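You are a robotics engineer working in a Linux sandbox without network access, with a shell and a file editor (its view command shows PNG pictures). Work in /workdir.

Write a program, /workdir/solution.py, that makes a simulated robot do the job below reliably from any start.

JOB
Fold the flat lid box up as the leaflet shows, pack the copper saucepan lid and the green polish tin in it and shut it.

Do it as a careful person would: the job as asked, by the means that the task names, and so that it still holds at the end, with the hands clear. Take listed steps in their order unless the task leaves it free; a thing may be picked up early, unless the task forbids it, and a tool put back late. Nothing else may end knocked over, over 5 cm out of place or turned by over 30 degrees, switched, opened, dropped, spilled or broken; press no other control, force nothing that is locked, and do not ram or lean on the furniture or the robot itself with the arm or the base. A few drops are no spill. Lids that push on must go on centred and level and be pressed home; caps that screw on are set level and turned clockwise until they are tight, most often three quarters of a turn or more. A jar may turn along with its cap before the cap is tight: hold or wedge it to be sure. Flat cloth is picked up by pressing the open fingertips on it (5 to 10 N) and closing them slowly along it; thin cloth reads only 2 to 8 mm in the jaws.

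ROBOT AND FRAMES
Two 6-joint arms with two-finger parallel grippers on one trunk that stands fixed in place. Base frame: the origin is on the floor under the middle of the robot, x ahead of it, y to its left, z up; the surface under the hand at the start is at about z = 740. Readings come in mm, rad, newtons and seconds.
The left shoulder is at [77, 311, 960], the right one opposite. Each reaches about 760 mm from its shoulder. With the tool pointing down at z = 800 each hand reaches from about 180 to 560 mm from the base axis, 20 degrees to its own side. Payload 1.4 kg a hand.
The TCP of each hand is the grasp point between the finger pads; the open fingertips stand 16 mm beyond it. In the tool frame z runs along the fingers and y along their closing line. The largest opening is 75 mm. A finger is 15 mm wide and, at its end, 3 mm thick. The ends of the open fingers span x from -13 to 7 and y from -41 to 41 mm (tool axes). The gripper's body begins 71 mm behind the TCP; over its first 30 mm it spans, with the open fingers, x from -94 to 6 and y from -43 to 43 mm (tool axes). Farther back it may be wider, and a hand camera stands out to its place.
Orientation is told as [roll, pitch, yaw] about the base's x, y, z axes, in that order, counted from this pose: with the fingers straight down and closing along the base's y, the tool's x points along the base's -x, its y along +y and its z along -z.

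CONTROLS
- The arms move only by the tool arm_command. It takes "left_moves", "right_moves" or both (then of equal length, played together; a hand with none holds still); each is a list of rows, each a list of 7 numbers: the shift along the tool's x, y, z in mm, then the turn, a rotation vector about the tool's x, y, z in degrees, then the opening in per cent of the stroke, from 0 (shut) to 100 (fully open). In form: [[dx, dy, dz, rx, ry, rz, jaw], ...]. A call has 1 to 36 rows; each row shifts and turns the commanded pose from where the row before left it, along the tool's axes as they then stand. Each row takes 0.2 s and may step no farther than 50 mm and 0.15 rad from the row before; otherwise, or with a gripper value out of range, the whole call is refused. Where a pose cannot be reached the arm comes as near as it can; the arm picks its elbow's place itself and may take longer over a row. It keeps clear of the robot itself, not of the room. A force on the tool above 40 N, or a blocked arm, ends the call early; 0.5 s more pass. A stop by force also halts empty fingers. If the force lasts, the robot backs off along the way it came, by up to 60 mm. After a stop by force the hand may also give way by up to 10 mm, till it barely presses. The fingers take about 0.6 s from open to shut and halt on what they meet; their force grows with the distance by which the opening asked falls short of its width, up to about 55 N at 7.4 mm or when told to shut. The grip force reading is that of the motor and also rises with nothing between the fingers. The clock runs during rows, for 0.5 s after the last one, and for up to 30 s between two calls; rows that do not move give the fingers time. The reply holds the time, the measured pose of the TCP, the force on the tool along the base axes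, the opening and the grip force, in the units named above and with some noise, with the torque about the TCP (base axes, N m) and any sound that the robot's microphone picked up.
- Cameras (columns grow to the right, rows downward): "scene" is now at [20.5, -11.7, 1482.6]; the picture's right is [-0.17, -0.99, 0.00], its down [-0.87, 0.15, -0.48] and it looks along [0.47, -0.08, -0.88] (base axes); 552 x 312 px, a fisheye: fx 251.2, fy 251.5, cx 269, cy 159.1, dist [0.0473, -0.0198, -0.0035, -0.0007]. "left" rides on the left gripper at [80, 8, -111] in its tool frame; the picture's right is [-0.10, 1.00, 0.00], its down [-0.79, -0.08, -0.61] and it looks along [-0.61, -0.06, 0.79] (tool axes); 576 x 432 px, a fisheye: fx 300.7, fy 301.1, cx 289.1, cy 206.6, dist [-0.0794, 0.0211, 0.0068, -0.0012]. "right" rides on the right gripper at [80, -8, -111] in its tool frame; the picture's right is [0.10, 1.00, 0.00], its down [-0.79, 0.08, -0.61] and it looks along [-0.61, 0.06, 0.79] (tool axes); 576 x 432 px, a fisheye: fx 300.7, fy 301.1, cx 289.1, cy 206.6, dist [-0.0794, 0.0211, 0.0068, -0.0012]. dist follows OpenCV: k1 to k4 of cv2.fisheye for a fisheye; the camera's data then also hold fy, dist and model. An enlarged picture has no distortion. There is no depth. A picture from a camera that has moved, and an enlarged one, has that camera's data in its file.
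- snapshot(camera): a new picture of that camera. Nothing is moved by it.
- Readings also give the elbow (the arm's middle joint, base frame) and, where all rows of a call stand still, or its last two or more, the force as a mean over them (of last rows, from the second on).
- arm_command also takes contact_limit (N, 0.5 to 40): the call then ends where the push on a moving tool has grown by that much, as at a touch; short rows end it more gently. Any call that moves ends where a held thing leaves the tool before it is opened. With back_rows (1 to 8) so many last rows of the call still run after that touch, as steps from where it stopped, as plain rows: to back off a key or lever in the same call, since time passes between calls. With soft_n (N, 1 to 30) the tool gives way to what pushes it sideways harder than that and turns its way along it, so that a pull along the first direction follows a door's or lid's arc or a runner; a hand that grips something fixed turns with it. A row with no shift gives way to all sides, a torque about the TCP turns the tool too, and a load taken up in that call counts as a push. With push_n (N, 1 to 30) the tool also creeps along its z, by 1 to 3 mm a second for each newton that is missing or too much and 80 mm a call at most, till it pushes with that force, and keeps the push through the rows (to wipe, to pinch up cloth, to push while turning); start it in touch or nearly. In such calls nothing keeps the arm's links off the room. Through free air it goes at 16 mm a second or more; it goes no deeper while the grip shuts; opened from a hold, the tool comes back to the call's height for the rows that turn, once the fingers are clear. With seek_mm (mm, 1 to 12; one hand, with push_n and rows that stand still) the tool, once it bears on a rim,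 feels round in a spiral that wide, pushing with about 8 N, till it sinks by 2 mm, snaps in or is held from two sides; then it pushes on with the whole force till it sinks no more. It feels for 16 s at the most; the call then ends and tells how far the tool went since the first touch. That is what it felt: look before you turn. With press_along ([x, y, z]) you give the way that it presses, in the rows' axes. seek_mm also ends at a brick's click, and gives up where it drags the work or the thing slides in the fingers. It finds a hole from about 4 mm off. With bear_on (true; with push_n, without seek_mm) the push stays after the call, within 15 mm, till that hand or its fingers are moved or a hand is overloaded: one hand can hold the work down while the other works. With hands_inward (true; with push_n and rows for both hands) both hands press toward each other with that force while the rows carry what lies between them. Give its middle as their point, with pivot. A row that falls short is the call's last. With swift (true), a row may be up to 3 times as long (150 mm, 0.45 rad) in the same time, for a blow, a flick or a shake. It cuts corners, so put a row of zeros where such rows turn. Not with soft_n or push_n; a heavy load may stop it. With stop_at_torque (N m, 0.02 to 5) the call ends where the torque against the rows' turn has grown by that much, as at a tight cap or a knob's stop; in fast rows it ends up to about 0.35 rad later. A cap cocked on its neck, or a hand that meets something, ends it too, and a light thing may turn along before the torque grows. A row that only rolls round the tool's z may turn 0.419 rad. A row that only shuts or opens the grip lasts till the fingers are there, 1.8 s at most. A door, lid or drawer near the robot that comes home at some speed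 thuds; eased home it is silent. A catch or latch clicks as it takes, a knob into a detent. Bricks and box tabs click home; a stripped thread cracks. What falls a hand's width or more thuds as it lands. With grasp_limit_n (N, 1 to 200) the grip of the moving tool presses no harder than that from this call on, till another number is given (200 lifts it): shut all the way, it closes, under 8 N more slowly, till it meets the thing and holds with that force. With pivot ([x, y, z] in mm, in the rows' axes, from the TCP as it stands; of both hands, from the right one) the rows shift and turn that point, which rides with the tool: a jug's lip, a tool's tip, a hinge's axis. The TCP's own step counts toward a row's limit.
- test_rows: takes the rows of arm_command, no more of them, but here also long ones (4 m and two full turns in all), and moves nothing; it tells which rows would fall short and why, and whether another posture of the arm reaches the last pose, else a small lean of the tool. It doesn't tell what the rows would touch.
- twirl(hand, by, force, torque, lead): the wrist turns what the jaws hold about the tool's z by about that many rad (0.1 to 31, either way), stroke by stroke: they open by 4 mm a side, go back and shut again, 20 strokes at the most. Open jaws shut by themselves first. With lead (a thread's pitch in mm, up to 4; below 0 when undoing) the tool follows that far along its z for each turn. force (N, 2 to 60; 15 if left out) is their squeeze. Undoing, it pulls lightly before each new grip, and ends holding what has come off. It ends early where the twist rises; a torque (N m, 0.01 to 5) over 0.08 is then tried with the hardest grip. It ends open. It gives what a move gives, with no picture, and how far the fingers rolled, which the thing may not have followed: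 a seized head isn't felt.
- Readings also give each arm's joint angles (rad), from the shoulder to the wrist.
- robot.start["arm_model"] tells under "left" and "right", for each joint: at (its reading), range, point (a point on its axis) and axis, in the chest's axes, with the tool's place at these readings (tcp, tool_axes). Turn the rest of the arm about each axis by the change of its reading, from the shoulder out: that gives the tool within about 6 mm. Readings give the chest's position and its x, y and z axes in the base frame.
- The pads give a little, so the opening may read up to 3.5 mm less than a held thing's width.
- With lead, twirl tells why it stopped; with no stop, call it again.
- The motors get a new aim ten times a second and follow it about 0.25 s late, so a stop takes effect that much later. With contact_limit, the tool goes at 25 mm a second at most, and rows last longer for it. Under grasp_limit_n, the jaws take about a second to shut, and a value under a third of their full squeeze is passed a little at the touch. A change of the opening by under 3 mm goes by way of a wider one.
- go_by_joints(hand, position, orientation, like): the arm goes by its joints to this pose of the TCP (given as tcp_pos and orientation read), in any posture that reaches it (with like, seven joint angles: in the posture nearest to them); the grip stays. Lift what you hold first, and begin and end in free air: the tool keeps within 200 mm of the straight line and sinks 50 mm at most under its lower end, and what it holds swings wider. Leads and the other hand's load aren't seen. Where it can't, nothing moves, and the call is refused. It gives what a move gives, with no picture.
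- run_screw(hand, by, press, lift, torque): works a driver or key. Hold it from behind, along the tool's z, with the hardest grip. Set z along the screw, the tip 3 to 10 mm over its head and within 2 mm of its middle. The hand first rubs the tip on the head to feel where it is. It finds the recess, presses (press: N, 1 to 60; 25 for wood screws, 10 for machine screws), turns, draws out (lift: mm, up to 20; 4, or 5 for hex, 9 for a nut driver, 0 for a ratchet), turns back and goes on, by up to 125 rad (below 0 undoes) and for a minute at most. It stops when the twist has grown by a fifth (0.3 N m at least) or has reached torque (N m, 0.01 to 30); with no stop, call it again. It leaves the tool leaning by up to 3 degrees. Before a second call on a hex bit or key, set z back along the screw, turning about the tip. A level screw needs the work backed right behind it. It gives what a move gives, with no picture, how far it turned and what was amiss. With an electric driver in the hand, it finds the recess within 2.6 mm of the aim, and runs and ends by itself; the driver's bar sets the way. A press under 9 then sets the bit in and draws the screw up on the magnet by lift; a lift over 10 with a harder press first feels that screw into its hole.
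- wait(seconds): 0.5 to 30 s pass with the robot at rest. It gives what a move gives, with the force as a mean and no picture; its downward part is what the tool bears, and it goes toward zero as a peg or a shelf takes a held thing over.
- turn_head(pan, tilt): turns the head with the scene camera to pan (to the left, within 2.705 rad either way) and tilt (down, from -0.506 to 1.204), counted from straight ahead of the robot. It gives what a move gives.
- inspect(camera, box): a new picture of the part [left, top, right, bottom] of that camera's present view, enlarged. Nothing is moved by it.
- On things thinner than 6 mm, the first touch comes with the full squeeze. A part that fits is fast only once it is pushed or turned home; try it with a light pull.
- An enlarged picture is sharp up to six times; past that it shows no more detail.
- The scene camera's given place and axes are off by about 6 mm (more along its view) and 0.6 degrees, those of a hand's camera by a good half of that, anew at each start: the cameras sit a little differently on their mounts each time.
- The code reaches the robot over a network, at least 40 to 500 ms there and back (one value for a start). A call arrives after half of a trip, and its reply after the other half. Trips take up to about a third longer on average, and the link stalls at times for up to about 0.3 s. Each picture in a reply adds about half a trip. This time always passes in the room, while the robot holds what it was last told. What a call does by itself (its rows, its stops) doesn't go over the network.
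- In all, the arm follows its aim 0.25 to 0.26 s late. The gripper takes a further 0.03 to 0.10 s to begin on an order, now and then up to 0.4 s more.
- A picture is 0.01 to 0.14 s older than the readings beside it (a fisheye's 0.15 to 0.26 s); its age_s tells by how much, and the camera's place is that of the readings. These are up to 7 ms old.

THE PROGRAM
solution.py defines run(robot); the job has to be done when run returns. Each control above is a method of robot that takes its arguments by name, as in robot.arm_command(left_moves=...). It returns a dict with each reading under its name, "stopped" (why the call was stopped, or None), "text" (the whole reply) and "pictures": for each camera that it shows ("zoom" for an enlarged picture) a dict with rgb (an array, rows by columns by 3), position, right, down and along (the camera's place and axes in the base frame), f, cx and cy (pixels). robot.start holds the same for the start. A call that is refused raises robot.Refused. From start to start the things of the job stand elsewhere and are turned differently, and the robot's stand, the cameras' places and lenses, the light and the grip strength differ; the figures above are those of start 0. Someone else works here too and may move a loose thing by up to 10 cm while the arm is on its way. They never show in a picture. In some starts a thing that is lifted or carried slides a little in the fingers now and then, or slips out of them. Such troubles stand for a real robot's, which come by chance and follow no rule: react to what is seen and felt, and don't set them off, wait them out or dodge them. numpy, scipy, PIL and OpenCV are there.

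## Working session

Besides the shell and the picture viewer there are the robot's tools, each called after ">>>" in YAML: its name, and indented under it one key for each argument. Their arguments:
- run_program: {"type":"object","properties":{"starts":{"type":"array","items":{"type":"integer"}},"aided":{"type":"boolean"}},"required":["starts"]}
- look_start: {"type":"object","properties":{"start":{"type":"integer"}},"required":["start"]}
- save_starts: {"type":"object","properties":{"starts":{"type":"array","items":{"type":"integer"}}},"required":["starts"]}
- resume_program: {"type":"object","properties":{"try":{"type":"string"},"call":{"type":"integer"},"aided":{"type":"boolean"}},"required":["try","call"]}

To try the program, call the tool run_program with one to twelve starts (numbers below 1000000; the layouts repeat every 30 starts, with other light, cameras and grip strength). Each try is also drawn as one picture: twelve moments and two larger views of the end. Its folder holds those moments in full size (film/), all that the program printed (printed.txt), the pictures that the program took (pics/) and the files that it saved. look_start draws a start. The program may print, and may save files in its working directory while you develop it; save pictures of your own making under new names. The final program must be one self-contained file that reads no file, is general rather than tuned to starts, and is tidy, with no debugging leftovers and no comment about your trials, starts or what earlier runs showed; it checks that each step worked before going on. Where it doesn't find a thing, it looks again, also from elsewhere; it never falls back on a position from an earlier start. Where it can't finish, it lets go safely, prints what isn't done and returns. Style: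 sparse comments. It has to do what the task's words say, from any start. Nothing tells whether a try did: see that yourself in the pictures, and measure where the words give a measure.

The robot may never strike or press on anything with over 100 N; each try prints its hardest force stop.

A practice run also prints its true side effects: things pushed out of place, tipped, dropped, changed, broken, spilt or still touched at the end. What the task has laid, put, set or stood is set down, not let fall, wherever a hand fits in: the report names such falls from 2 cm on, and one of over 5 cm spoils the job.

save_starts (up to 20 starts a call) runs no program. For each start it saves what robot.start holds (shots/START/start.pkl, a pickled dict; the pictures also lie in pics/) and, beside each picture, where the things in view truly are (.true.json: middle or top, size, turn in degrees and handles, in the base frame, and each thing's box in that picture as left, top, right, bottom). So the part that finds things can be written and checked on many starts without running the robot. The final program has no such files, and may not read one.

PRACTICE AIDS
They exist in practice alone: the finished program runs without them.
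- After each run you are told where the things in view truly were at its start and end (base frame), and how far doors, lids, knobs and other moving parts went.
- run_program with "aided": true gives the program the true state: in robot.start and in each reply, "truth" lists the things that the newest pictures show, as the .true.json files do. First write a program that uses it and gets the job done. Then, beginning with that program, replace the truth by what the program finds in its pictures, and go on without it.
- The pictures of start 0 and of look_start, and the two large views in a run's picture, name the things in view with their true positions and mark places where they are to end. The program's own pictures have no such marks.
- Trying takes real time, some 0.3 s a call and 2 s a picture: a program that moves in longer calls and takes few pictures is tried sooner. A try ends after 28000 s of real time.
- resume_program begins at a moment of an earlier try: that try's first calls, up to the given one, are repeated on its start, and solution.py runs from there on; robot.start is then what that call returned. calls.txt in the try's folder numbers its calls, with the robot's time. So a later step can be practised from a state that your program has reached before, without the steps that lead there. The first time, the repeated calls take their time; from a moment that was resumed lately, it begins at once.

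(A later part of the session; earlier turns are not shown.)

```bash
cd /workdir && cat fin.py && cat mk.sh && ls src runs | tail -40 && wc -l src/*
```

```text
import re, py_compile
s = ''.join(open(f'src/{f}.py').read() for f in ('kin', 'mot', 'vis', 'eye', 'ways', 'ops', 'room', 'fit', 'job', 'main'))
s = ''.join(l for l in s.splitlines(True) if not re.match(r'\s*(say|mark)\(', l))
assert not re.search(r'\b(say|mark|truth|compare)\b', s)
open('final.py', 'w').write(s)
py_compile.compile('final.py', doraise=True)
print(len(s.splitlines()), 'lines')
# usage: sh mk.sh [runs/X/state_Y.pkl ...]   (the state whose joint angles match is restored)
cat src/kin.py src/dev.py src/mot.py src/vis.py src/eye.py src/ways.py src/ops.py src/room.py src/fit.py src/job.py src/aid.py exp.py > solution.py
[ -n "$1" ] && python3 -c "
import zlib,base64,sys
print('STATE =',[base64.b64encode(zlib.compress(open(f,'rb').read())).decode() for f in sys.argv[1:]])" "$@" >> solution.py
python3 -m py_compile solution.py
069_start67
069_start68
070_start14
070_start26
070_start36
070_start45
070_start46
070_start51
070_start52
070_start57
070_start65
070_start69
070_start73
070_start93
071_start210
071_start211
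071_start212
071_start214
071_start217
071_start218
071_start220
071_start225
071_start228
071_start230
071_start234
071_start235

src:
aid.py
dev.py
eye.py
fit.py
job.py
kin.py
main.py
mot.py
ops.py
room.py
vis.py
ways.py
   27 src/aid.py
  104 src/dev.py
  160 src/eye.py
  113 src/fit.py
  356 src/job.py
  161 src/kin.py
   12 src/main.py
  143 src/mot.py
  403 src/ops.py
  105 src/room.py
  115 src/vis.py
  129 src/ways.py
 1828 total
```

```bash
cd /workdir && python3 fin.py && sed -n 1,440p final.py
```

```text
1685 lines
import collections
import contextlib
import functools
import math
import re

import cv2
import numpy as np
from scipy.optimize import least_squares
from scipy.spatial.transform import Rotation as Rot

TABLE = 740.0
HANDS = ('left', 'right')
DOWN = np.diag([-1.0, 1.0, -1.0])
TIP = np.array([0.0, 0.0, 16.0])
STIFFNESS = np.array([200e3, 300e3, 250e3, 20e3, 13e3, 12e3])
LIMITS = np.array([[-2.58, 3.02], [-1.536, 2.059], [0.035, 3.054], [-1.536, 1.536], [0.035, 3.107], [-2.059, 2.059]])


def vec(*a):
    return np.array(a, float)


def unit(v):
    v = np.asarray(v, float)
    return v / np.linalg.norm(v)


def turn(axis, degrees):
    return cv2.Rodrigues(unit(axis) * math.radians(degrees))[0]


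def spin(v):
    return cv2.Rodrigues(np.asarray(v, float))[0]


def rotvec(R):
    return Rot.from_matrix(R).as_rotvec()


X, Y, Z = np.eye(3)


def wrap(a):
    return (a + math.pi) % (2 * math.pi) - math.pi


def arm_base(hand):
    return vec(60, 300 if hand == 'left' else -300, 960)


def inverse(hand, p, R):
    """Joint angles (right-arm signs) for one or many TCP poses, and the spare reach in mm."""
    x, y, z = R.T
    w = (p - arm_base(hand)).T - 166.5 * z - 44.0 * x
    q1 = np.arctan2(w[1], w[0])
    c, s = np.cos(q1), np.sin(q1)
    pitch = np.arctan2(c * z[0] + s * z[1], z[2]) % (2 * math.pi)
    q5 = np.arctan2(np.hypot(c * z[0] + s * z[1], z[2]), c * z[1] - s * z[0])
    r, h = np.hypot(w[0], w[1]) - 20 - 73.8 * np.sin(pitch), w[2] - 73.8 * np.cos(pitch)
    d = np.hypot(r, h)
    bend = np.arccos(np.clip((d * d - 264 ** 2 - 252.2 ** 2) / (2 * 264 * 252.2), -1, 1))
    q2 = np.arctan2(r, h) - np.arctan2(252.2 * np.sin(bend), 264 + 252.2 * np.cos(bend))
    q3 = bend + 0.2402
    on_x, on_y = (np.cos(pitch) * (c * a[0] + s * a[1]) - np.sin(pitch) * a[2] for a in (x, y))
    return np.array([q1, q2, q3, wrap(pitch - q2 - q3), q5, np.arctan2(-on_y, on_x)]).T, 516.2 - d


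def leeway(hand, tip, axes, error=np.zeros(9)):
    """How far (about mm) a pose is from the ends of the arm's reach and of its joints."""
    q, spare = inverse(hand, tip - axes @ TIP - error[6:], axes)
    q = q - error[:6]
    return np.minimum(spare - 6, 120 * np.minimum(q - LIMITS[:, 0], LIMITS[:, 1] - q).min(-1))


def forward(hand, q):
    """TCP pose, joint points and joint axes."""
    out, side = vec(math.cos(q[0]), math.sin(q[0]), 0), vec(-math.sin(q[0]), math.cos(q[0]), 0)

    def ray(a):
        return math.sin(a) * out + math.cos(a) * Z
    pitch = q[1] + q[2] + q[3]
    pts = [arm_base(hand)]
    for step in (20 * out, 264 * ray(q[1]), 252.2 * ray(q[1] + q[2] - 0.2402), 73.8 * ray(pitch), 0 * Z):
        pts.append(pts[-1] + step)
    axis5 = ray(pitch + math.pi / 2)
    z = math.sin(q[4]) * ray(pitch) + math.cos(q[4]) * side
    x = math.cos(q[5]) * axis5 + math.sin(q[5]) * np.cross(z, axis5)
    R = np.column_stack([x, np.cross(z, x), z])
    return pts[-1] + 166.5 * z + 44.0 * x, R, np.array(pts), np.array([Z, side, side, side, axis5, z])


def within_reach(hand, p, R):
    """The nearest TCP pose that the joints allow; the fingertip's place counts for more than the tool's axes."""
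    low, high = LIMITS[:, 0] + vec(0.02, 0.02, 0.5, 0.02, 0.02, 0.02), LIMITS[:, 1] - 0.02

    def miss(q):
        p1, R1, _, _ = forward(hand, q)
        return np.r_[p1 + R1 @ TIP - p - R @ TIP, 40 * rotvec(R1 @ R.T)]

    return forward(hand, least_squares(miss, np.clip(inverse(hand, p, R)[0], low, high), bounds=(low, high)).x)[:2]


def pose_of(reply, hand):
    R = Rot.from_euler('xyz', reply[hand + '_orientation']).as_matrix() @ DOWN
    return np.array(reply[hand + '_tcp_pos'], float), R


def true_pose(hand, p, R, error):
    """Where a TCP read at (p, R) is, given six joint offsets and a shift, and the sag of the wrist."""
    q = inverse(hand, p, R)[0]
    p0, R0, pts, axes = forward(hand, q)
    weight = pts[4] + 63 * R0[:, 2]
    sag = [k * np.cross(weight - pts[j], -Z) @ axes[j] for j, k in enumerate((0, 0, 0, 1.1e-4, 1.4e-4, 0))]
    p1, R1, _, _ = forward(hand, q + error[:6] + sag)
    return p + p1 - p0 + error[6:9], R1 @ R0.T @ R


def pushing(hand, point, force, offset=0):
    """The way point to command so that the soft arm stands at `point` while it exerts `force` at `offset` from its tip."""
    tip, R, jaw = point
    q = inverse(hand, tip - R @ TIP, R)[0]
    p0, R0, pts, axes = forward(hand, q)
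    p1, R1, _, _ = forward(hand, q + (np.cross(tip + offset - pts, force) * axes).sum(1) / STIFFNESS)
    return tip + p1 + R1 @ TIP - p0 - R0 @ TIP, R1 @ R0.T @ R, jaw


@functools.cache
def hand_balls(hand, jaw):
    """Spheres (x, y, z, radius) round the gripper and its camera, in tool axes."""
    balls = []
    for s in (-1, 1):
        for z in (13, 6, -3, -14, -27, -42, -57):
            r = 1.5 + 0.14 * (16 - z)
            back = -7 - 0.55 * (16 - z) - 0.0055 * (16 - z) ** 2
            balls += [(x, s * (0.375 * jaw + r), z, r) for x in np.linspace(back + r, 7 - r, 5)]
    balls += [(x, y, -76, 13) for x in (-83, -57, -31, -5) for y in (-32, -11, 11, 32)]
    balls += [(-50, s * (y - 0.375 * jaw), -89, 8) for s in (-1, 1) for y in (60, 78)]
    balls += [(-44, 0, z, 31) for z in (-105, -130, -166)] + [(-82, 0, -100, 16)]
    balls += [(x, 0, -120, 7) for x in (-5, 10, 25, 40, 55, 70)]
    balls += [(88, 8 if hand == 'left' else -8, -121, 20)]
    return np.array(balls, float)


def arm_balls(hand, tip, R, jaw):
    p = tip - R @ TIP
    _, _, pts, axes = forward(hand, inverse(hand, p, R)[0])
    own = hand_balls(hand, round(jaw)).copy()
    own[:, :3] = own[:, :3] @ R.T + p
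    rest = [(*(pts[4] - 66 * axes[4]), 38), (*(0.4 * pts[4] + 0.6 * pts[3] - 15 * axes[4]), 45), (*pts[3], 45)]
    crank = pts[3] + 0.97 * spin(0.2402 * axes[2]) @ (pts[2] - pts[3])
    rest += [(*pts[2], 48)] + [(*(crank + t * (pts[3] - crank)), 42) for t in np.linspace(0, 0.85, 6)]
    rest += [(*(pts[1] + t * (pts[2] - pts[1])), 42) for t in np.linspace(0, 0.85, 7)]
    return np.vstack([own, rest])


def gap(a, b):
    return (np.linalg.norm(a[:, None, :3] - b[None, :, :3], axis=2) - a[:, None, 3] - b[None, :, 3]).min()


BALL_GROUPS = [slice(a, b) for a, b in ((0, 35), (35, 70), (70, 90), (90, 94), (94, 100), (100, 101), (101, 104), (103, 111), (111, 118))]


def tool(yaw, lean=0.0, toward=0.0):
    """Tool axes: fingers down, the body side at `yaw`, the hand leaning `lean` degrees to the bearing `toward`."""
    return turn(turn(Z, toward) @ Y, lean) @ turn(Z, yaw) @ DOWN


class Missed(Exception):
    """A step did not go as it should."""


class Stopped(Missed):
    """A move ended early."""


class Arms:
    """Turns way points (fingertip, tool axes, jaw) into rows and keeps track of the commanded poses."""

    def __init__(self, robot):
        self.robot = robot
        self.clicked = False
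        self.error = {h: np.zeros(9) for h in HANDS}
        self.rest()
        self.sent = {h: pose_of(self.now, h) for h in HANDS}
        self.jaw = {h: min(100.0, self.now[h + '_opening'] / 0.75) for h in HANDS}

    def rest(self):
        self.now = self.robot.wait(seconds=0.8)

    def to_tip(self, hand, p, R):
        p, R = true_pose(hand, p, R, self.error[hand])
        return p + R @ TIP, R

    def to_reading(self, hand, tip, axes):
        p, R = tip - axes @ TIP, axes
        for _ in range(3):
            got, S = true_pose(hand, p, R, self.error[hand])
            p, R = p + tip - axes @ TIP - got, axes @ S.T @ R
        return p, Rot.from_matrix(R).as_matrix()

    def tip(self, hand):
        return self.to_tip(hand, *pose_of(self.now, hand))

    def aim(self, hand):
        return (*self.to_tip(hand, *self.sent[hand]), self.jaw[hand])

    def shifted(self, hand, by, jaw=None):
        p, R, j = self.aim(hand)
        return p + by, R, j if jaw is None else jaw

    def upright(self, hand, tip, approach=0):
        """The most upright tool axes with which a hand gets to this point."""
        bearing = math.degrees(math.atan2(*(tip - arm_base(hand))[1::-1]))
        leans = [tool(bearing, lean, bearing + 180) for lean in (0, 10, 20, 30, 38, 44, 49)]
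        return next((R for R in leans if min(leeway(hand, tip - d * R[:, 2], R, self.error[hand]) for d in (0, approach)) > 14), leans[-1])

    def possible(self, hand, tip, axes, jaw):
        p, R = self.to_reading(hand, tip, axes)
        if not -25 < leeway(hand, p + R @ TIP, R) < 1:
            return tip, axes, jaw
        return (*self.to_tip(hand, *within_reach(hand, p, R)), jaw)

    def steps(self, ways, speed):
        track = {h: [self.aim(h)] for h in ways}
        for i in range(max(map(len, ways.values()))):
            legs, n = {}, 1
            for h, way in ways.items():
                p0, R0, j0 = track[h][-1]
                p, R, j = way[min(i, len(way) - 1)]
                legs[h] = p0, R0, j0, p - p0, rotvec(R0.T @ R), j - j0
                n = max(n, np.linalg.norm(p - p0) / (0.2 * speed), np.linalg.norm(legs[h][4]) / 0.135, abs(j - j0) / 35)
            n = math.ceil(n - 1e-3)
            for h, (p0, R0, j0, dp, dr, dj) in legs.items():
                track[h] += [(p0 + dp * k / n, R0 @ spin(dr * k / n), j0 + dj * k / n) for k in range(1, n + 1)]
        return {h: t[1:] for h, t in track.items()}

    def play(self, speed=200.0, settle=0, **options):
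        """`left` and `right` are lists of way points, played point for point."""
        ways = {h: [self.possible(h, *point) for point in options.pop(h)] for h in HANDS if h in options}
        track = {h: t + t[-1:] * settle for h, t in self.steps(ways, speed).items()}
        for _ in range(20):
            before = {h: self.aim(h) for h in HANDS}
            rows = {h + '_moves': [self.row(h, *point) for point in t[:36]] for h, t in track.items()}
            try:
                self.now = self.robot.arm_command(**rows, **options)
            except self.robot.Refused as why:
                for h in HANDS:
                    self.row(h, *before[h])
                raise Stopped(str(why))
            self.clicked |= 'click' in self.now['text']
            trouble = self.now['stopped'] or next((s for s in self.now['text'].split('\n') if 'out of reach' in s), None)
            if trouble:
                self.sent = {h: pose_of(self.now, h) for h in HANDS}
                # Card that springs off a finger counts as a lost load: go on from that row.
                row = re.search(r'row (\d+).*left the tool', trouble)
                if not row:
                    raise Stopped(trouble)
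                track = self.steps({h: track[h][int(row[1]) - 1:] if h in track else [before[h]] for h in HANDS}, speed)
            else:
                track = {h: t[36:] for h, t in track.items() if t[36:]}
            if not track:
                return
        raise Stopped('the move keeps stopping')

    def travel(self, **points):
        """Go through free air with the joints turning evenly, never under the straight line."""
        ways = {}
        for h, (tip, axes, jaw) in points.items():
            tip0, axes0, jaw0 = self.aim(h)
            q0, q1 = (inverse(h, p - R @ TIP, R)[0] for p, R in ((tip0, axes0), (tip, axes)))
            ways[h] = []
            for k in np.linspace(0, 1, 2 + int(abs(q1 - q0).max() / 0.35))[1:-1]:
                p, R, _, _ = forward(h, q0 + k * (q1 - q0))
                p = p + R @ TIP
                ways[h].append((vec(*p[:2], max(p[2], tip0[2] + k * (tip[2] - tip0[2]))), R, jaw0 + k * (jaw - jaw0)))
            ways[h].append((tip, axes, jaw))
        self.play(speed=220, **ways)

    def catch_up(self):
        """In free air, take the read pose for the commanded one where stops have set them apart."""
        for h in HANDS:
            p, R = pose_of(self.now, h)
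            if np.linalg.norm(p - self.sent[h][0]) > 8 or np.linalg.norm(rotvec(R.T @ self.sent[h][1])) > 0.06:
                self.sent[h] = p, R

    def row(self, hand, tip, axes, jaw):
        p0, R0 = self.sent[hand]
        p, R = self.sent[hand] = self.to_reading(hand, tip, axes)
        self.jaw[hand] = min(100.0, max(0.0, jaw))
        return [float(x) for x in (*R0.T @ (p - p0), *np.degrees(rotvec(R0.T @ R)), self.jaw[hand])]

    def press(self, hand, newtons):
        """Lower or ease a hand in small steps until it bears about that force; tells how far it was lowered."""
        sunk = 0
        for _ in range(5):
            lack = newtons - self.now[hand + '_ft_force'][2]
            if -4.5 < lack < 0.5 or sunk > 11:
                break
            step = np.clip(0.6 + lack / 3, -3, 3.5)
            self.play(**{hand: [self.shifted(hand, -Z * step)]})
            sunk += step
        return sunk


class Camera:
    def __init__(self, picture):
        self.rgb = np.asarray(picture['rgb'])
        self.p = np.array(picture['position'], float)
        self.R = Rot.from_matrix(np.column_stack([picture[k] for k in ('right', 'down', 'along')])).as_matrix()
        self.f = vec(picture['f'], picture.get('fy', picture['f']))
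        self.c = vec(picture['cx'], picture['cy'])
        self.k = np.array(picture['dist']) if picture.get('model') == 'fisheye' else None

    def bend(self, t):
        return t * (1 + np.polyval([*self.k[::-1], 0], t * t))

    def project(self, P):
        d = (P - self.p) @ self.R
        if self.k is None:
            return self.c + self.f * d[..., :2] / np.maximum(d[..., 2:], 1e-3)
        r = np.hypot(d[..., :1], d[..., 1:2]) + 1e-9
        return self.c + self.f * d[..., :2] * self.bend(np.minimum(np.arctan2(r, d[..., 2:]), 1.5)) / r

    def rays(self, px):
        d = (np.asarray(px, float) - self.c) / self.f
        if self.k is not None:
            r = np.linalg.norm(d, axis=-1, keepdims=True) + 1e-9
            t = np.linspace(0, 1.45, 300)
            d = d * np.tan(np.interp(r, self.bend(t), t)) / r
        return np.concatenate([d, np.ones_like(d[..., :1])], -1) @ self.R.T

    def pixels(self):
        return np.stack(np.meshgrid(*map(np.arange, self.rgb.shape[1::-1])), -1)

    def on_level(self, px, z):
        d = self.rays(px)
        return self.p + d * (z - self.p[2]) / d[..., 2:]

    def inside(self, px, margin=3):
        ok = ((px > margin) & (px < vec(*self.rgb.shape[1::-1]) - 1 - margin)).all(-1)
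        return ok if self.k is None else ok & (np.linalg.norm((px - self.c) / self.f, axis=-1) < 0.97)


def sample(image, px):
    px = np.asarray(px, np.float32)
    flat = px.reshape(-1, px.shape[-2], 2)
    out = cv2.remap(image, flat[..., 0], flat[..., 1], cv2.INTER_LINEAR, borderMode=cv2.BORDER_REPLICATE)
    return out.reshape(px.shape[:-1] + image.shape[2:])


def mirrored(half):
    return half + [(-u, v) for u, v in half[::-1]]


def blank_panels():
    """name: (parent, point on the crease, direction away from it, outline); u runs across the blank, v toward the lid."""
    panels = {
        'base': (None, (0, 0), (0, 1), mirrored([(101.5, -86.6), (101.5, 86.6)])),
        'front': ('base', (0, -86.6), (0, -1), mirrored([(103, -141.7), (103, -86.6)])),
        'top': ('front', (0, -141.7), (0, -1), mirrored([(99.3, -148.4), (99.5, -141.7)])),
        'inner': ('top', (0, -148.4), (0, -1), mirrored([(38.5, -202.3), (41, -205), (71.5, -205), (74, -202.3), (96.3, -202.3), (99.3, -148.4)])),
        'back': ('base', (0, 86.6), (0, 1), mirrored([(101.5, 86.6), (101.5, 141.6)])),
        'lid': ('back', (0, 141.6), (0, 1), mirrored([(97.2, 141.6), (97.2, 304.7)])),
        'flap': ('lid', (0, 304.7), (0, 1), mirrored([(92.5, 304.7), (81, 351.7)])),
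    }
    for s, tag in ((1, '+'), (-1, '-')):
        def at(points, t=1):
            return [(s * u, t * v) for u, v in points][::s * t]
        ear = [(104.3, 83.3), (155.3, 83.3), (155.3, 123.5), (145, 143.3), (104.3, 143.3)]
        wing = [(97.2, 148), (106, 150), (116, 156.5), (125.5, 167), (135, 181.5), (144.3, 199.5), (144.3, 280), (97.2, 298)]
        panels['side' + tag] = ('base', (s * 101.5, 0), (s, 0), at([(101.5, -83.3), (157, -83.3), (157, 83.3), (101.5, 83.3)]))
        panels['front ear' + tag] = ('side' + tag, (s * 130, -83.3), (0, -1), at(ear, -1))
        panels['back ear' + tag] = ('side' + tag, (s * 130, 83.3), (0, 1), at(ear))
        panels['wing' + tag] = ('lid', (s * 97.2, 223), (s, 0), at(wing))
    return panels


PANELS = blank_panels()
HALF = 1.4


def free_edges(step=6.0):
    """For each panel, points on its cut edges and their outward normals."""
    edges = {}
    for name, (_, _, _, outline) in PANELS.items():
        rows = []
        for a, b in zip(np.array(outline, float), np.roll(outline, -1, 0)):
            n = round(np.linalg.norm(b - a) / step)
            out = unit([b[1] - a[1], a[0] - b[0]])
            for t in (np.arange(n) + 0.5) / max(n, 1):
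                p = a + t * (b - a)
                if all(cv2.pointPolygonTest(np.float32(o[3]), tuple(map(float, p + 5 * out)), True) < -0.5 for o in PANELS.values()):
                    rows.append([*p, 0, *out, 0])
        edges[name] = np.array(rows).reshape(-1, 6)
    return edges


EDGES = free_edges()


def cardness(rgb):
    c = rgb.astype(np.float32)
    return (c[..., 0] - c[..., 2]) / (c.sum(-1) + 150)


def panel_poses(place, angles):
    """For each panel, the turn and shift that take its flat mid-plane into the room."""
    poses = {}
    for name, (parent, crease, away, _) in PANELS.items():
        R, t = poses.get(parent) or (turn(Z, place[2]), vec(*place[:2], TABLE + HALF))
        S, crease = turn((away[1], -away[0], 0), angles.get(name, 0)), vec(*crease, 0)
        poses[name] = R @ S, t + R @ (crease - S @ crease)
    return poses


def corners(place, angles):
    return np.array([R @ vec(*p, 0) + t for name, (R, t) in panel_poses(place, angles).items() for p in PANELS[name][3]])


FLAT = np.vstack(list(EDGES.values()))


def flat_outline(x, y, yaw):
    R = turn(Z, yaw)
    return FLAT[:, :3] @ R.T + vec(x, y, TABLE + 2 * HALF), FLAT[:, 3:] @ R.T


def image_normals(cam, P, along, out):
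    px = cam.project(P)
    t = cam.project(P + along) - px
    n = t[:, ::-1] * vec(1, -1) / (np.linalg.norm(t, axis=1, keepdims=True) + 1e-9)
    return px, n * np.where(((cam.project(P + out) - px) * n).sum(1, keepdims=True) < 0, -1, 1)


def fit_flat(cam, place, spread, reaches):
    """Fit the flat blank's outline by moving the camera (first six of `spread`) and the blank (last three)."""
    p0, R0, K = cam.p, cam.R, cardness(cam.rgb)

    def outline(x):
```

```bash
cd /workdir && sed -n 441,900p final.py
```

```text
        x = x * spread
        cam.p, cam.R = p0 + R0 @ x[:3], R0 @ spin(np.radians(x[3:6]))
        return flat_outline(*(place + x[6:]))

    def residuals(x):
        return np.r_[((cam.project(outline(x)[0][ok]) - hit[ok]) * n[ok]).sum(1) * 6 / reach, 0.5 * x]

    x = np.zeros(9)
    for reach in reaches:
        P, N = outline(x)
        px, n = image_normals(cam, P, np.cross(Z, N), N)
        blur = 0.6 + reach / 20
        soft = cv2.GaussianBlur(K, (0, 0), blur)
        line = px[:, None] + np.linspace(-reach, reach, 61)[:, None] * n[:, None]
        step = sample(soft, line - 1.5 * blur * n[:, None]) - sample(soft, line + 1.5 * blur * n[:, None])
        step *= (sample(cam.hidden, line) == 0) & cam.inside(line)
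        best = step.argmax(1)
        hit = line[np.arange(len(P)), best]
        ok = (step.max(1) > 0.04) & (best % 60 > 0) & cam.inside(px) & (sample(cam.hidden, px) == 0)
        x = least_squares(residuals, x, loss='cauchy').x
    return x * spread, int((abs(residuals(x)[:-9]) < 1.5).sum())


def find_box(cam, place, angles, turns):
    """Rough place and yaw of the box, folded to these angles, from a view of the whole table."""
    gx, gy = np.meshgrid(np.arange(-250, 1100, 5), np.arange(-750, 750, 5), indexing='ij')
    px = cam.project(np.stack([gx, gy, 0 * gx + TABLE], -1))
    K = sample(cardness(cam.rgb), px)
    seen = cam.inside(px) & (gx > 190) & (sample(cam.hidden, px) == 0)
    K = np.clip((K - np.median(K[seen & (gx < 900) & (abs(gy) < 550)]) - 0.06) / 0.03, -1, 1) * seen
    best = (-np.inf, None)
    for yaw in place[2] + turns:
        shape = np.zeros((161, 161), np.uint8)
        for name, (R, t) in panel_poses(vec(*place[:2], yaw), angles).items():
            rays = np.array(PANELS[name][3]) @ R[:, :2].T + t - cam.p
            shadow = (cam.p + rays * (TABLE - cam.p[2]) / rays[:, 2:])[:, :2] - place[:2]
            cv2.fillPoly(shape, [np.int32(np.round(shadow[:, ::-1] / 5 + 80))], 1)
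        mask = 2 * shape.astype(np.float32) - cv2.dilate(shape, np.ones((9, 9), np.uint8))
        _, score, _, (j, i) = cv2.minMaxLoc(cv2.matchTemplate(K.astype(np.float32), mask / np.float32(shape.sum()), cv2.TM_CCORR))
        if score > best[0]:
            best = score, vec(gx[i + 80, 0], gy[0, j + 80], yaw)
    return best


def fingertip_pixels(cam):
    """The two open fingertips in a hand camera that is posed in tool axes."""
    grey = cam.rgb.astype(np.float32).mean(2)
    found = []
    for corner in TIP_CORNERS:
        grid = np.stack(np.meshgrid(np.arange(-25, 25, 0.25), np.arange(-28, 30, 0.25)), -1) + cam.project(corner)
        patch = sample(grey, grid)
        light, dark = np.median(patch[:40]), np.percentile(patch[-40:], 10)
        count, labels, stats, _ = cv2.connectedComponentsWithStats(np.uint8(patch < 0.6 * light + 0.4 * dark))
        if count < 2 or light < 2 * dark or np.ptp(np.percentile(patch[:40], [2, 98])) > 0.4 * light:
            found.append([np.nan] * 2)
            continue
        ys, xs = np.nonzero(labels == 1 + stats[1:, 4].argmax())
        found.append(grid[0, 0] + vec(xs[ys < ys.min() + 10].mean(), ys.min()) / 4 if ys.min() > 8 else [np.nan] * 2)
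    return found


TIP_CORNERS = np.array([[7.0, -39, 16], [7.0, 39, 16]])


def mounted(cam, error):
    cam.p, cam.R = cam.p + cam.R @ error[:3], cam.R @ spin(np.radians(error[3:6]))
    return cam


class Eyes:
    """Hands out pictures whose camera poses are corrected, with the robot's own parts masked."""

    def __init__(self, robot, arms):
        self.robot, self.arms = robot, arms
        self.mount = {name: np.zeros(6) for name in ('scene', *HANDS)}
        self.wide = None

    def correct(self, name, picture):
        cam = mounted(Camera(picture), self.mount[name])
        if name in HANDS:
            p, R = pose_of(self.arms.now, name)
            tp, tR = true_pose(name, p, R, self.arms.error[name])
            cam.p, cam.R = tp + tR @ R.T @ (cam.p - p), tR @ R.T @ cam.R
        cam.hidden = np.zeros(cam.rgb.shape[:2], np.uint8)
        if name == 'scene':
            cam.hidden[cam.on_level(cam.pixels(), 893)[..., 0] < 162] = 255
        for h in HANDS:
            balls = arm_balls(h, *self.arms.tip(h), self.arms.now[h + '_opening'] / 0.75)
            ring = np.array([math.cos(a) * cam.R[:, 0] + math.sin(a) * cam.R[:, 1] for a in np.arange(12) * math.pi / 6])
            for part in BALL_GROUPS[:3] if h == name else BALL_GROUPS:
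                rim = (balls[part, None, :3] + (1.25 * balls[part, None, 3:] + 4) * ring).reshape(-1, 3)
                rim = rim[(rim - cam.p) @ cam.R[:, 2] > 20]
                if len(rim) > 2:
                    cv2.fillConvexPoly(cam.hidden, cv2.convexHull(np.int32(np.clip(cam.project(rim), -9000, 9000))), 255)
        return cam

    def look(self, name):
        if name in HANDS:
            self.arms.rest()
        self.picture = self.robot.snapshot(camera=name)['pictures'][name]
        cam = self.correct(name, self.picture)
        if name == 'scene':
            self.wide = cam
        return cam

    def zoom(self, points, margin=8):
        px = self.wide.project(points)
        box = np.clip(np.r_[px.min(0) - margin, px.max(0) + margin], 0, self.wide.rgb.shape[1::-1] * 2)
        return self.correct('scene', self.robot.inspect(camera='scene', box=[int(b) for b in box])['pictures']['zoom'])

    def sight_blank(self, hand, place):
        """One calibration view: the read TCP pose, the camera in tool axes, and its pose as the blank tells it."""
        cam = self.look(hand)
        _, support = fit_flat(cam, place, vec(10, 10, 10, 4, 4, 4, 0, 0, 0), (45, 30, 20, 12, 6, 3, 3))
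        p, R = pose_of(self.arms.now, hand)
        own = Camera(self.picture)
        own.p, own.R = R.T @ (own.p - p), R.T @ own.R
        return (p, R, own, cam) if support > 60 else None

    def calibrate(self, hand, views):
        spread = np.r_[np.radians([0.6, 0.7, 0.7, 3, 1.2, 3]), 14, 8, 6, 3.5, 3.5, 4.5, 0.35, 0.35, 0.35]
        tips = np.ma.median(np.ma.masked_invalid([fingertip_pixels(v[2]) for v in views]), 0)
        own = views[0][2]
        p0, R0 = own.p, own.R

        def residuals(x):
            own.p, own.R = p0, R0
            mounted(own, (x * spread)[9:])
            out = []
            for p, R, _, cam in views:
                tp, tR = true_pose(hand, p, R, x * spread)
                out += [*(tp + tR @ own.p - cam.p), *np.degrees(rotvec(tR @ own.R @ cam.R.T)) * 3]
            return np.r_[out, 3 * (own.project(TIP_CORNERS) - tips).filled(0).ravel(), 0.7 * x]

        fit = least_squares(residuals, np.zeros(15))
        fit = least_squares(residuals, fit.x, loss='cauchy', f_scale=2.5)
        self.arms.error[hand], self.mount[hand] = np.split(fit.x * spread, [9])


SIGN = {'left': -1, 'right': 1}
OTHER = {'left': 'right', 'right': 'left'}


def sin(degrees):
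    return math.sin(math.radians(degrees))


def cos(degrees):
    return math.cos(math.radians(degrees))


def frame(x, z):
    return np.column_stack([x, np.cross(z, x), z])


# Way points in the frame of the box: (tip, axes, opening in mm[, force[, its offset from the tip]]).
def in_room(place, hand, tip, axes, opening, force=None, offset=0 * Z):
    R = turn(Z, place[2])
    point = vec(*place[:2], TABLE) + R @ tip, R @ axes, opening / 0.75
    return point if force is None else pushing(hand, point, R @ force, R @ offset)


def drawn_back(point, by):
    return point[0] - by * point[1][:, 2], *point[1:3]


def behind(point):
    return point[0] + vec(0, 100, -10), *point[1:]


def pin_point(u, v, axes, lift=0, press=0):
    return vec(u, v, 3 + lift), axes, 0, -press * Z


def corner_drop(axes):
    """How far the lowest corner of a leaning fingertip lies under the tip's middle."""
    return max(-7 * axes[2, 0], 13 * axes[2, 0])


def pinch_point(edge, out, axes, roll, width=75, lift=0, press=0, opening=75):
    S = turn(np.cross(out, Z), roll)
    inner = vec(*edge, 2.5 + corner_drop(axes) + lift + 3 * sin(roll)) - min(68.5, width) * out
    return inner + S @ out * width / 2, S @ axes, opening, -press * Z - 2 * (roll > 0) * out, -S @ out * width / 2


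def stroke_point(s, v, axes, roll, angle, opening=75, radius=55.5, lift=0, push=0, bend=0):
    S, along, across = turn(Y, s * np.interp(angle, (30, 70), (roll, 3))), vec(s * cos(angle), 0, sin(angle)), vec(-s * sin(angle), 0, cos(angle))
    half = S @ X * s * opening / 2
    return vec(s * 101.5, v, corner_drop(axes) + lift) + radius * along - half, S @ axes, opening, bend * across - push * along, half


def ear_point(s, t, angle, radius=44, lift=0, bend=0):
    """The outer, open finger low on an ear."""
    along, across = vec(-s * sin(angle), t * cos(angle), 0), vec(-s * cos(angle), -t * sin(angle), 0)
    axes = turn(Y, s * np.interp(angle, (60, 130), (6, -7))) @ tool(-90 * t, 40, 90 * t)
    half = -37.5 * s * axes[:, 1] * -t
    return vec(s * 103.5, t * 83.3, np.interp(angle, (40, 100), (20, 26)) + lift) + radius * along - (1.4 + 5.5 * sin(max(angle, 0))) * across - half, axes, 75, bend * across, half


def wall_point(angle, radius, lean, lift=0, push=0, bend=0):
    """The lower, open finger under the front wall."""
    axes = tool(0, lean, -90)
    half = -37.5 * axes[:, 1]
    return vec(15, -86.6 - radius * cos(angle), 2.5 + lift + radius * sin(angle)) - half, axes, 75, vec(0, push + bend * sin(angle), bend * cos(angle)), half


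def wall_pinch(opening, w, lean=0, push=0, away=0):
    """The outer finger behind the front wall, the inner one over the inner wall."""
    axes = tool(0, lean, -90)
    return vec(20, -87 - away, w) + opening / 2 * axes[:, 1], axes, opening, vec(0, push, 0 if away else -3)


def side_grip(hand, s, yaw, opening=0, lift=0, press=0, angle=90):
    g = SIGN[hand]
    axes = turn(Y, s * (90 - angle)) @ tool(yaw * g, 32 * (yaw > 0), -90 * g)
    return vec(s * (101.5 + 23 * cos(angle) + opening / 8), -30 * g, 24 + lift), axes, opening, -press * Z


def wall_grip(opening=0, lift=0, press=0, tilt=0):
    S = turn(X, tilt)
    return vec(0, -88, lift) + S @ vec(0, 4.8, 24), S @ tool(0), opening, -press * Z


def ray(degrees):
    return vec(0, cos(degrees), sin(degrees))


def on_lid(back, lid, along, inward=0):
    return vec(0, 86.6, 1.5) + 55 * ray(back) + along * ray(back + lid) + inward * ray(back + lid + 90)


def flap_grip(back, lid, flap, opening=0, out=0, slant=20, u=30):
    d, S = ray(back + lid + flap), turn(ray(back + lid + flap + 90), slant)
    return on_lid(back, lid, 163.1) + 22 * d + u * X + out * S @ d, S @ frame(-X, -d), opening


def wing_grip(back, lid, s, angle, opening=0, out=0):
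    a = ray(back + lid)
    S = turn(a, -s * angle)
    axes = S @ turn(ray(back + lid + 90), -3 * s) @ frame(-s * X, -a)
    return on_lid(back, lid, 126) + s * 97.2 * X + S @ X * s * 33 - out * axes[:, 2], axes, opening


def lid_push(back, lid, along, opening, push=0, away=0, lift=0):
    """The upper finger on the lid's outside; the lower one ends behind the back wall."""
    axes, n = tool(0, np.interp(back + lid, (60, 120, 160), (53, 56, 44)), 90), ray(back + lid + 90)
    axes = turn(Z, 15 - opening / 5) @ axes
    half = -opening / 2 * axes[:, 1]
    return on_lid(back, lid, along, -3) + vec(0, away, lift) - half, axes, opening, push * n, half


def front_stop(away=0, lift=0, push=0):
    return vec(0, -90 - away, 40 + lift), tool(0, 50, -90), 0, push * Y


def back_stop(away=0, lift=0, push=0):
    axes = tool(0, 10, 90)
    half = -37.5 * axes[:, 1]
    return vec(0, 92 + away, 36 + lift) - half, axes, 75, -push * Y, half + 20 * Z


def flap_hold(gape, inset, roll=26, above=0, push=0, press=0):
    """One finger on top of the lid, the other on the flap."""
    axes = tool(0, roll - gape, -90)
    half = -37.5 * axes[:, 1]
    return on_lid(90, 90 - gape, 163.1 - inset, -1.4 - above) + half, axes, 75, push * Y - press * Z, -half if press else half


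class Hands:
    """Plays way points that are given in the frame of the box."""

    def __init__(self, job):
        self.job, self.arms = job, job.arms
        self.droop = dict.fromkeys(HANDS, 0.0)

    def point(self, hand, point):
        return in_room(self.job.place, hand, point[0] + self.droop[hand] * Z, *point[1:])

    def note_droop(self, hands):
        for h in hands:
            self.droop[h] += 0.7 * (np.clip(self.arms.aim(h)[0][2] - self.arms.tip(h)[0][2], -4, 12) - self.droop[h])

    def reach(self, **points):
        self.arms.travel(**{h: self.point(h, p) for h, p in points.items()})
        self.note_droop(points)

    def hover(self, hand, point):
        self.go(settle=1, **{hand: [point]})
        self.note_droop([hand])

    def look(self, **aims):
        self.job.look_again(aims, 40 if aims else 15)

    def go(self, **ways):
        self.arms.play(**{k: [self.point(k, p) for p in way] if k in HANDS else way for k, way in ways.items()})

    def miss(self, hand, point):
        return (in_room(self.job.place, hand, *point[:3])[0] - self.arms.tip(hand)[0]) @ turn(Z, self.job.place[2])

    def trim(self, hand, point, times=1, settle=0):
        """Make up for what the soft arm has given way."""
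        for _ in range(times):
            miss = turn(Z, self.job.place[2]) @ self.miss(hand, point)
            self.arms.play(speed=50, settle=settle, **{hand: [self.arms.shifted(hand, np.clip(miss, (-10, -10, -4), 10))]})

    def press(self, hand, newtons):
        return self.arms.press(hand, newtons)

    def grips(self, hand, least, most):
        opening = self.arms.now[hand + '_opening']
        if not least <= opening <= most:
            raise Missed(f'the {hand} hand holds {opening} mm')
        return opening

    def bears(self, hand):
        return self.arms.now[hand + '_ft_force'][2]

    def clicked(self):
        return self.arms.clicked

    def move_to(self, place):
        self.job.place = place


class Rehearsal:
    """Stands in for Hands and only notes where they would go."""

    def __init__(self, operation):
        self.script = [{}]
        operation(self)
        del self.script[0]

    def reach(self, **points):
        self.script.append({**self.script[-1], **points})

    def look(self, **aims):
        pass

    def go(self, **ways):
        ways = {h: ways[h] for h in HANDS if h in ways}
        for i in range(max(map(len, ways.values()))):
            self.reach(**{h: way[min(i, len(way) - 1)] for h, way in ways.items()})

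    def miss(self, hand, point):
        return 0 * Z

    def trim(self, hand, point, times=1, settle=0):
        self.reach(**{hand: point})

    hover = trim

    def press(self, hand, newtons):
        return 0

    def grips(self, hand, least, most):
        return (least + most) / 2

    def bears(self, hand):
        return 0

    def clicked(self):
        return True

    def move_to(self, place):
        pass


def pin(m, hand, u, v, axes, newtons=15):
    m.go(**{hand: [pin_point(u, v, axes, w) for w in (90, 17, 8, 3, 0)] + [pin_point(u, v, axes, 0, newtons * k) for k in (0.25, 0.5, 0.75)]})
    m.press(hand, newtons)


def unpin(m, hand, u, v, axes):
    m.go(**{hand: [pin_point(u, v, axes, w) for w in (3, 100)]})


def prise(m, s, hand, axes):
    """Pinch a flat side's edge against a fingertip that presses the base down, and roll it up off the table, twice."""
    v, rolls, beyond = -45 * SIGN[hand], [18, 14], s + 1
    point = functools.partial(pinch_point, (157 * s, v), s * X, axes)
    for _ in range(5):
        land = functools.partial(pinch_point, ((157 + beyond) * s, v), s * X, axes, -3)
        m.reach(**{hand: land(lift=80)})
        m.look()
        m.hover(hand, land(lift=12))
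        m.go(**{hand: [land(lift=w) for w in (5, 5, 1)] + [land(press=n) for n in (5, 10, 15)]})
        sunk = m.press(hand, 18)
        short = s * m.miss(hand, point(-3))[0]
        m.go(settle=3, grasp_limit_n=13, **{hand: [land(70, -sunk, 15, 45)]})
        width = m.grips(hand, 40, 75)
        if width > 54:
            for roll in (1, 7, rolls[-1]):
                m.go(speed=20, **{hand: [point(roll, width, -sunk, 15, 45)]})
                sunk += m.press(hand, 18)
            m.go(settle=5, **{hand: [point(roll, width, -sunk, 15, 45)]})
            if m.grips(hand, 40, 75) > 48:
                rolls.pop()
            m.go(**{hand: [point(roll, width, -sunk, 12), point(0, lift=2)]})
        else:
            beyond += np.clip(short + 3, -3, 4)
        m.go(grasp_limit_n=200, **{hand: [point(-3, lift=w) for w in (5, 80)]})
        if not rolls:
            break


def fold_side(m, s, hand, flat, roll, lean, yaw):
    g, other = SIGN[hand], OTHER[hand]
    point = functools.partial(stroke_point, s, -42 * g, tool(yaw * g, 25 if yaw > 0 else 12, -90 * g), roll)
    holder = -10 * s, 22 * g, tool(-90 * g, 42, 90 * g)
    if flat:
        prise(m, s, hand, tool(yaw * g, lean, -90 * g))
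    m.reach(**{hand: point(0, radius=64, lift=80)})
    m.look()
    m.reach(**{other: pin_point(*holder, 90)})
    pin(m, other, *holder, 17)
    m.hover(hand, point(0, radius=64, lift=12))
    m.go(**{hand: [point(0, radius=64, lift=w) for w in (5, 1)] + [point(0), point(0, push=6)]})
    m.go(**{hand: [point(a, push=6.5, bend=a / 10) for a in (4, 8, 14, 20, 28, 35)]
            + [point(50, 60, 54, push=3, bend=3.5), point(70, 40, 50, bend=4), point(90, 22, 46, bend=4.5)]})
    m.go(**{hand: [point(a, 22, 43, 1.5, bend=a / 22) for a in (105, 120, 135)]})
    m.trim(hand, point(140, 22, 42, 1.5), 2, 8)
    m.go(**{hand: [point(90, 22, 48), point(65, 22, 62), point(65, 22, 62, 45)]})
    unpin(m, other, *holder)


def fold_ears(m, t, sides):
    hand = 'left' if t > 0 else 'right'
    holder = 0, -50 * t, tool(90 * t, 30, -90 * t)
    m.reach(**{hand: ear_point(sides[0], t, -28, 50, 70)})
    m.look()
    m.reach(**{OTHER[hand]: pin_point(*holder, 90)})
    pin(m, OTHER[hand], *holder)
    for s in sides:
        point = functools.partial(ear_point, s, t)
        m.go(speed=120, **{hand: [point(-28, 50, 70), point(-28, 50)] + [point(a, bend=a / 70) for a in (0, 25, 50, 75, 100, 115, 125)]})
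        m.trim(hand, point(135), 2, 7)
        m.go(**{hand: [point(100), point(60), point(60, lift=70)]})
    unpin(m, OTHER[hand], *holder)


def take_side(m, hand, s, angle=74, yaw=90):
    grip = functools.partial(side_grip, hand, s, yaw, angle=angle)
    m.reach(**{hand: grip(50, 70)})
    m.look()
    m.go(settle=2, **{hand: [grip(50), grip(50), grip(0)]})
    m.grips(hand, 1, 5)
    return grip


def let_go(m, hand, grip):
    m.go(**{hand: [grip(0), grip(50), grip(50), grip(50, 70)]})


def raise_front(m, curl):
    """Lift the blank by a side, slide a finger under its front end and wipe the front wall up."""
    grip, under = take_side(m, 'left', -1), 104 if curl < 20 else 47
    m.reach(right=wall_point(0, 132, 50, 60))
    m.go(speed=100, left=[grip(0, 42)], right=[wall_point(0, 132, 50, 20)])
    m.hover('right', wall_point(0, 132, 50, 9))
    m.grips('left', 1, 5)
```

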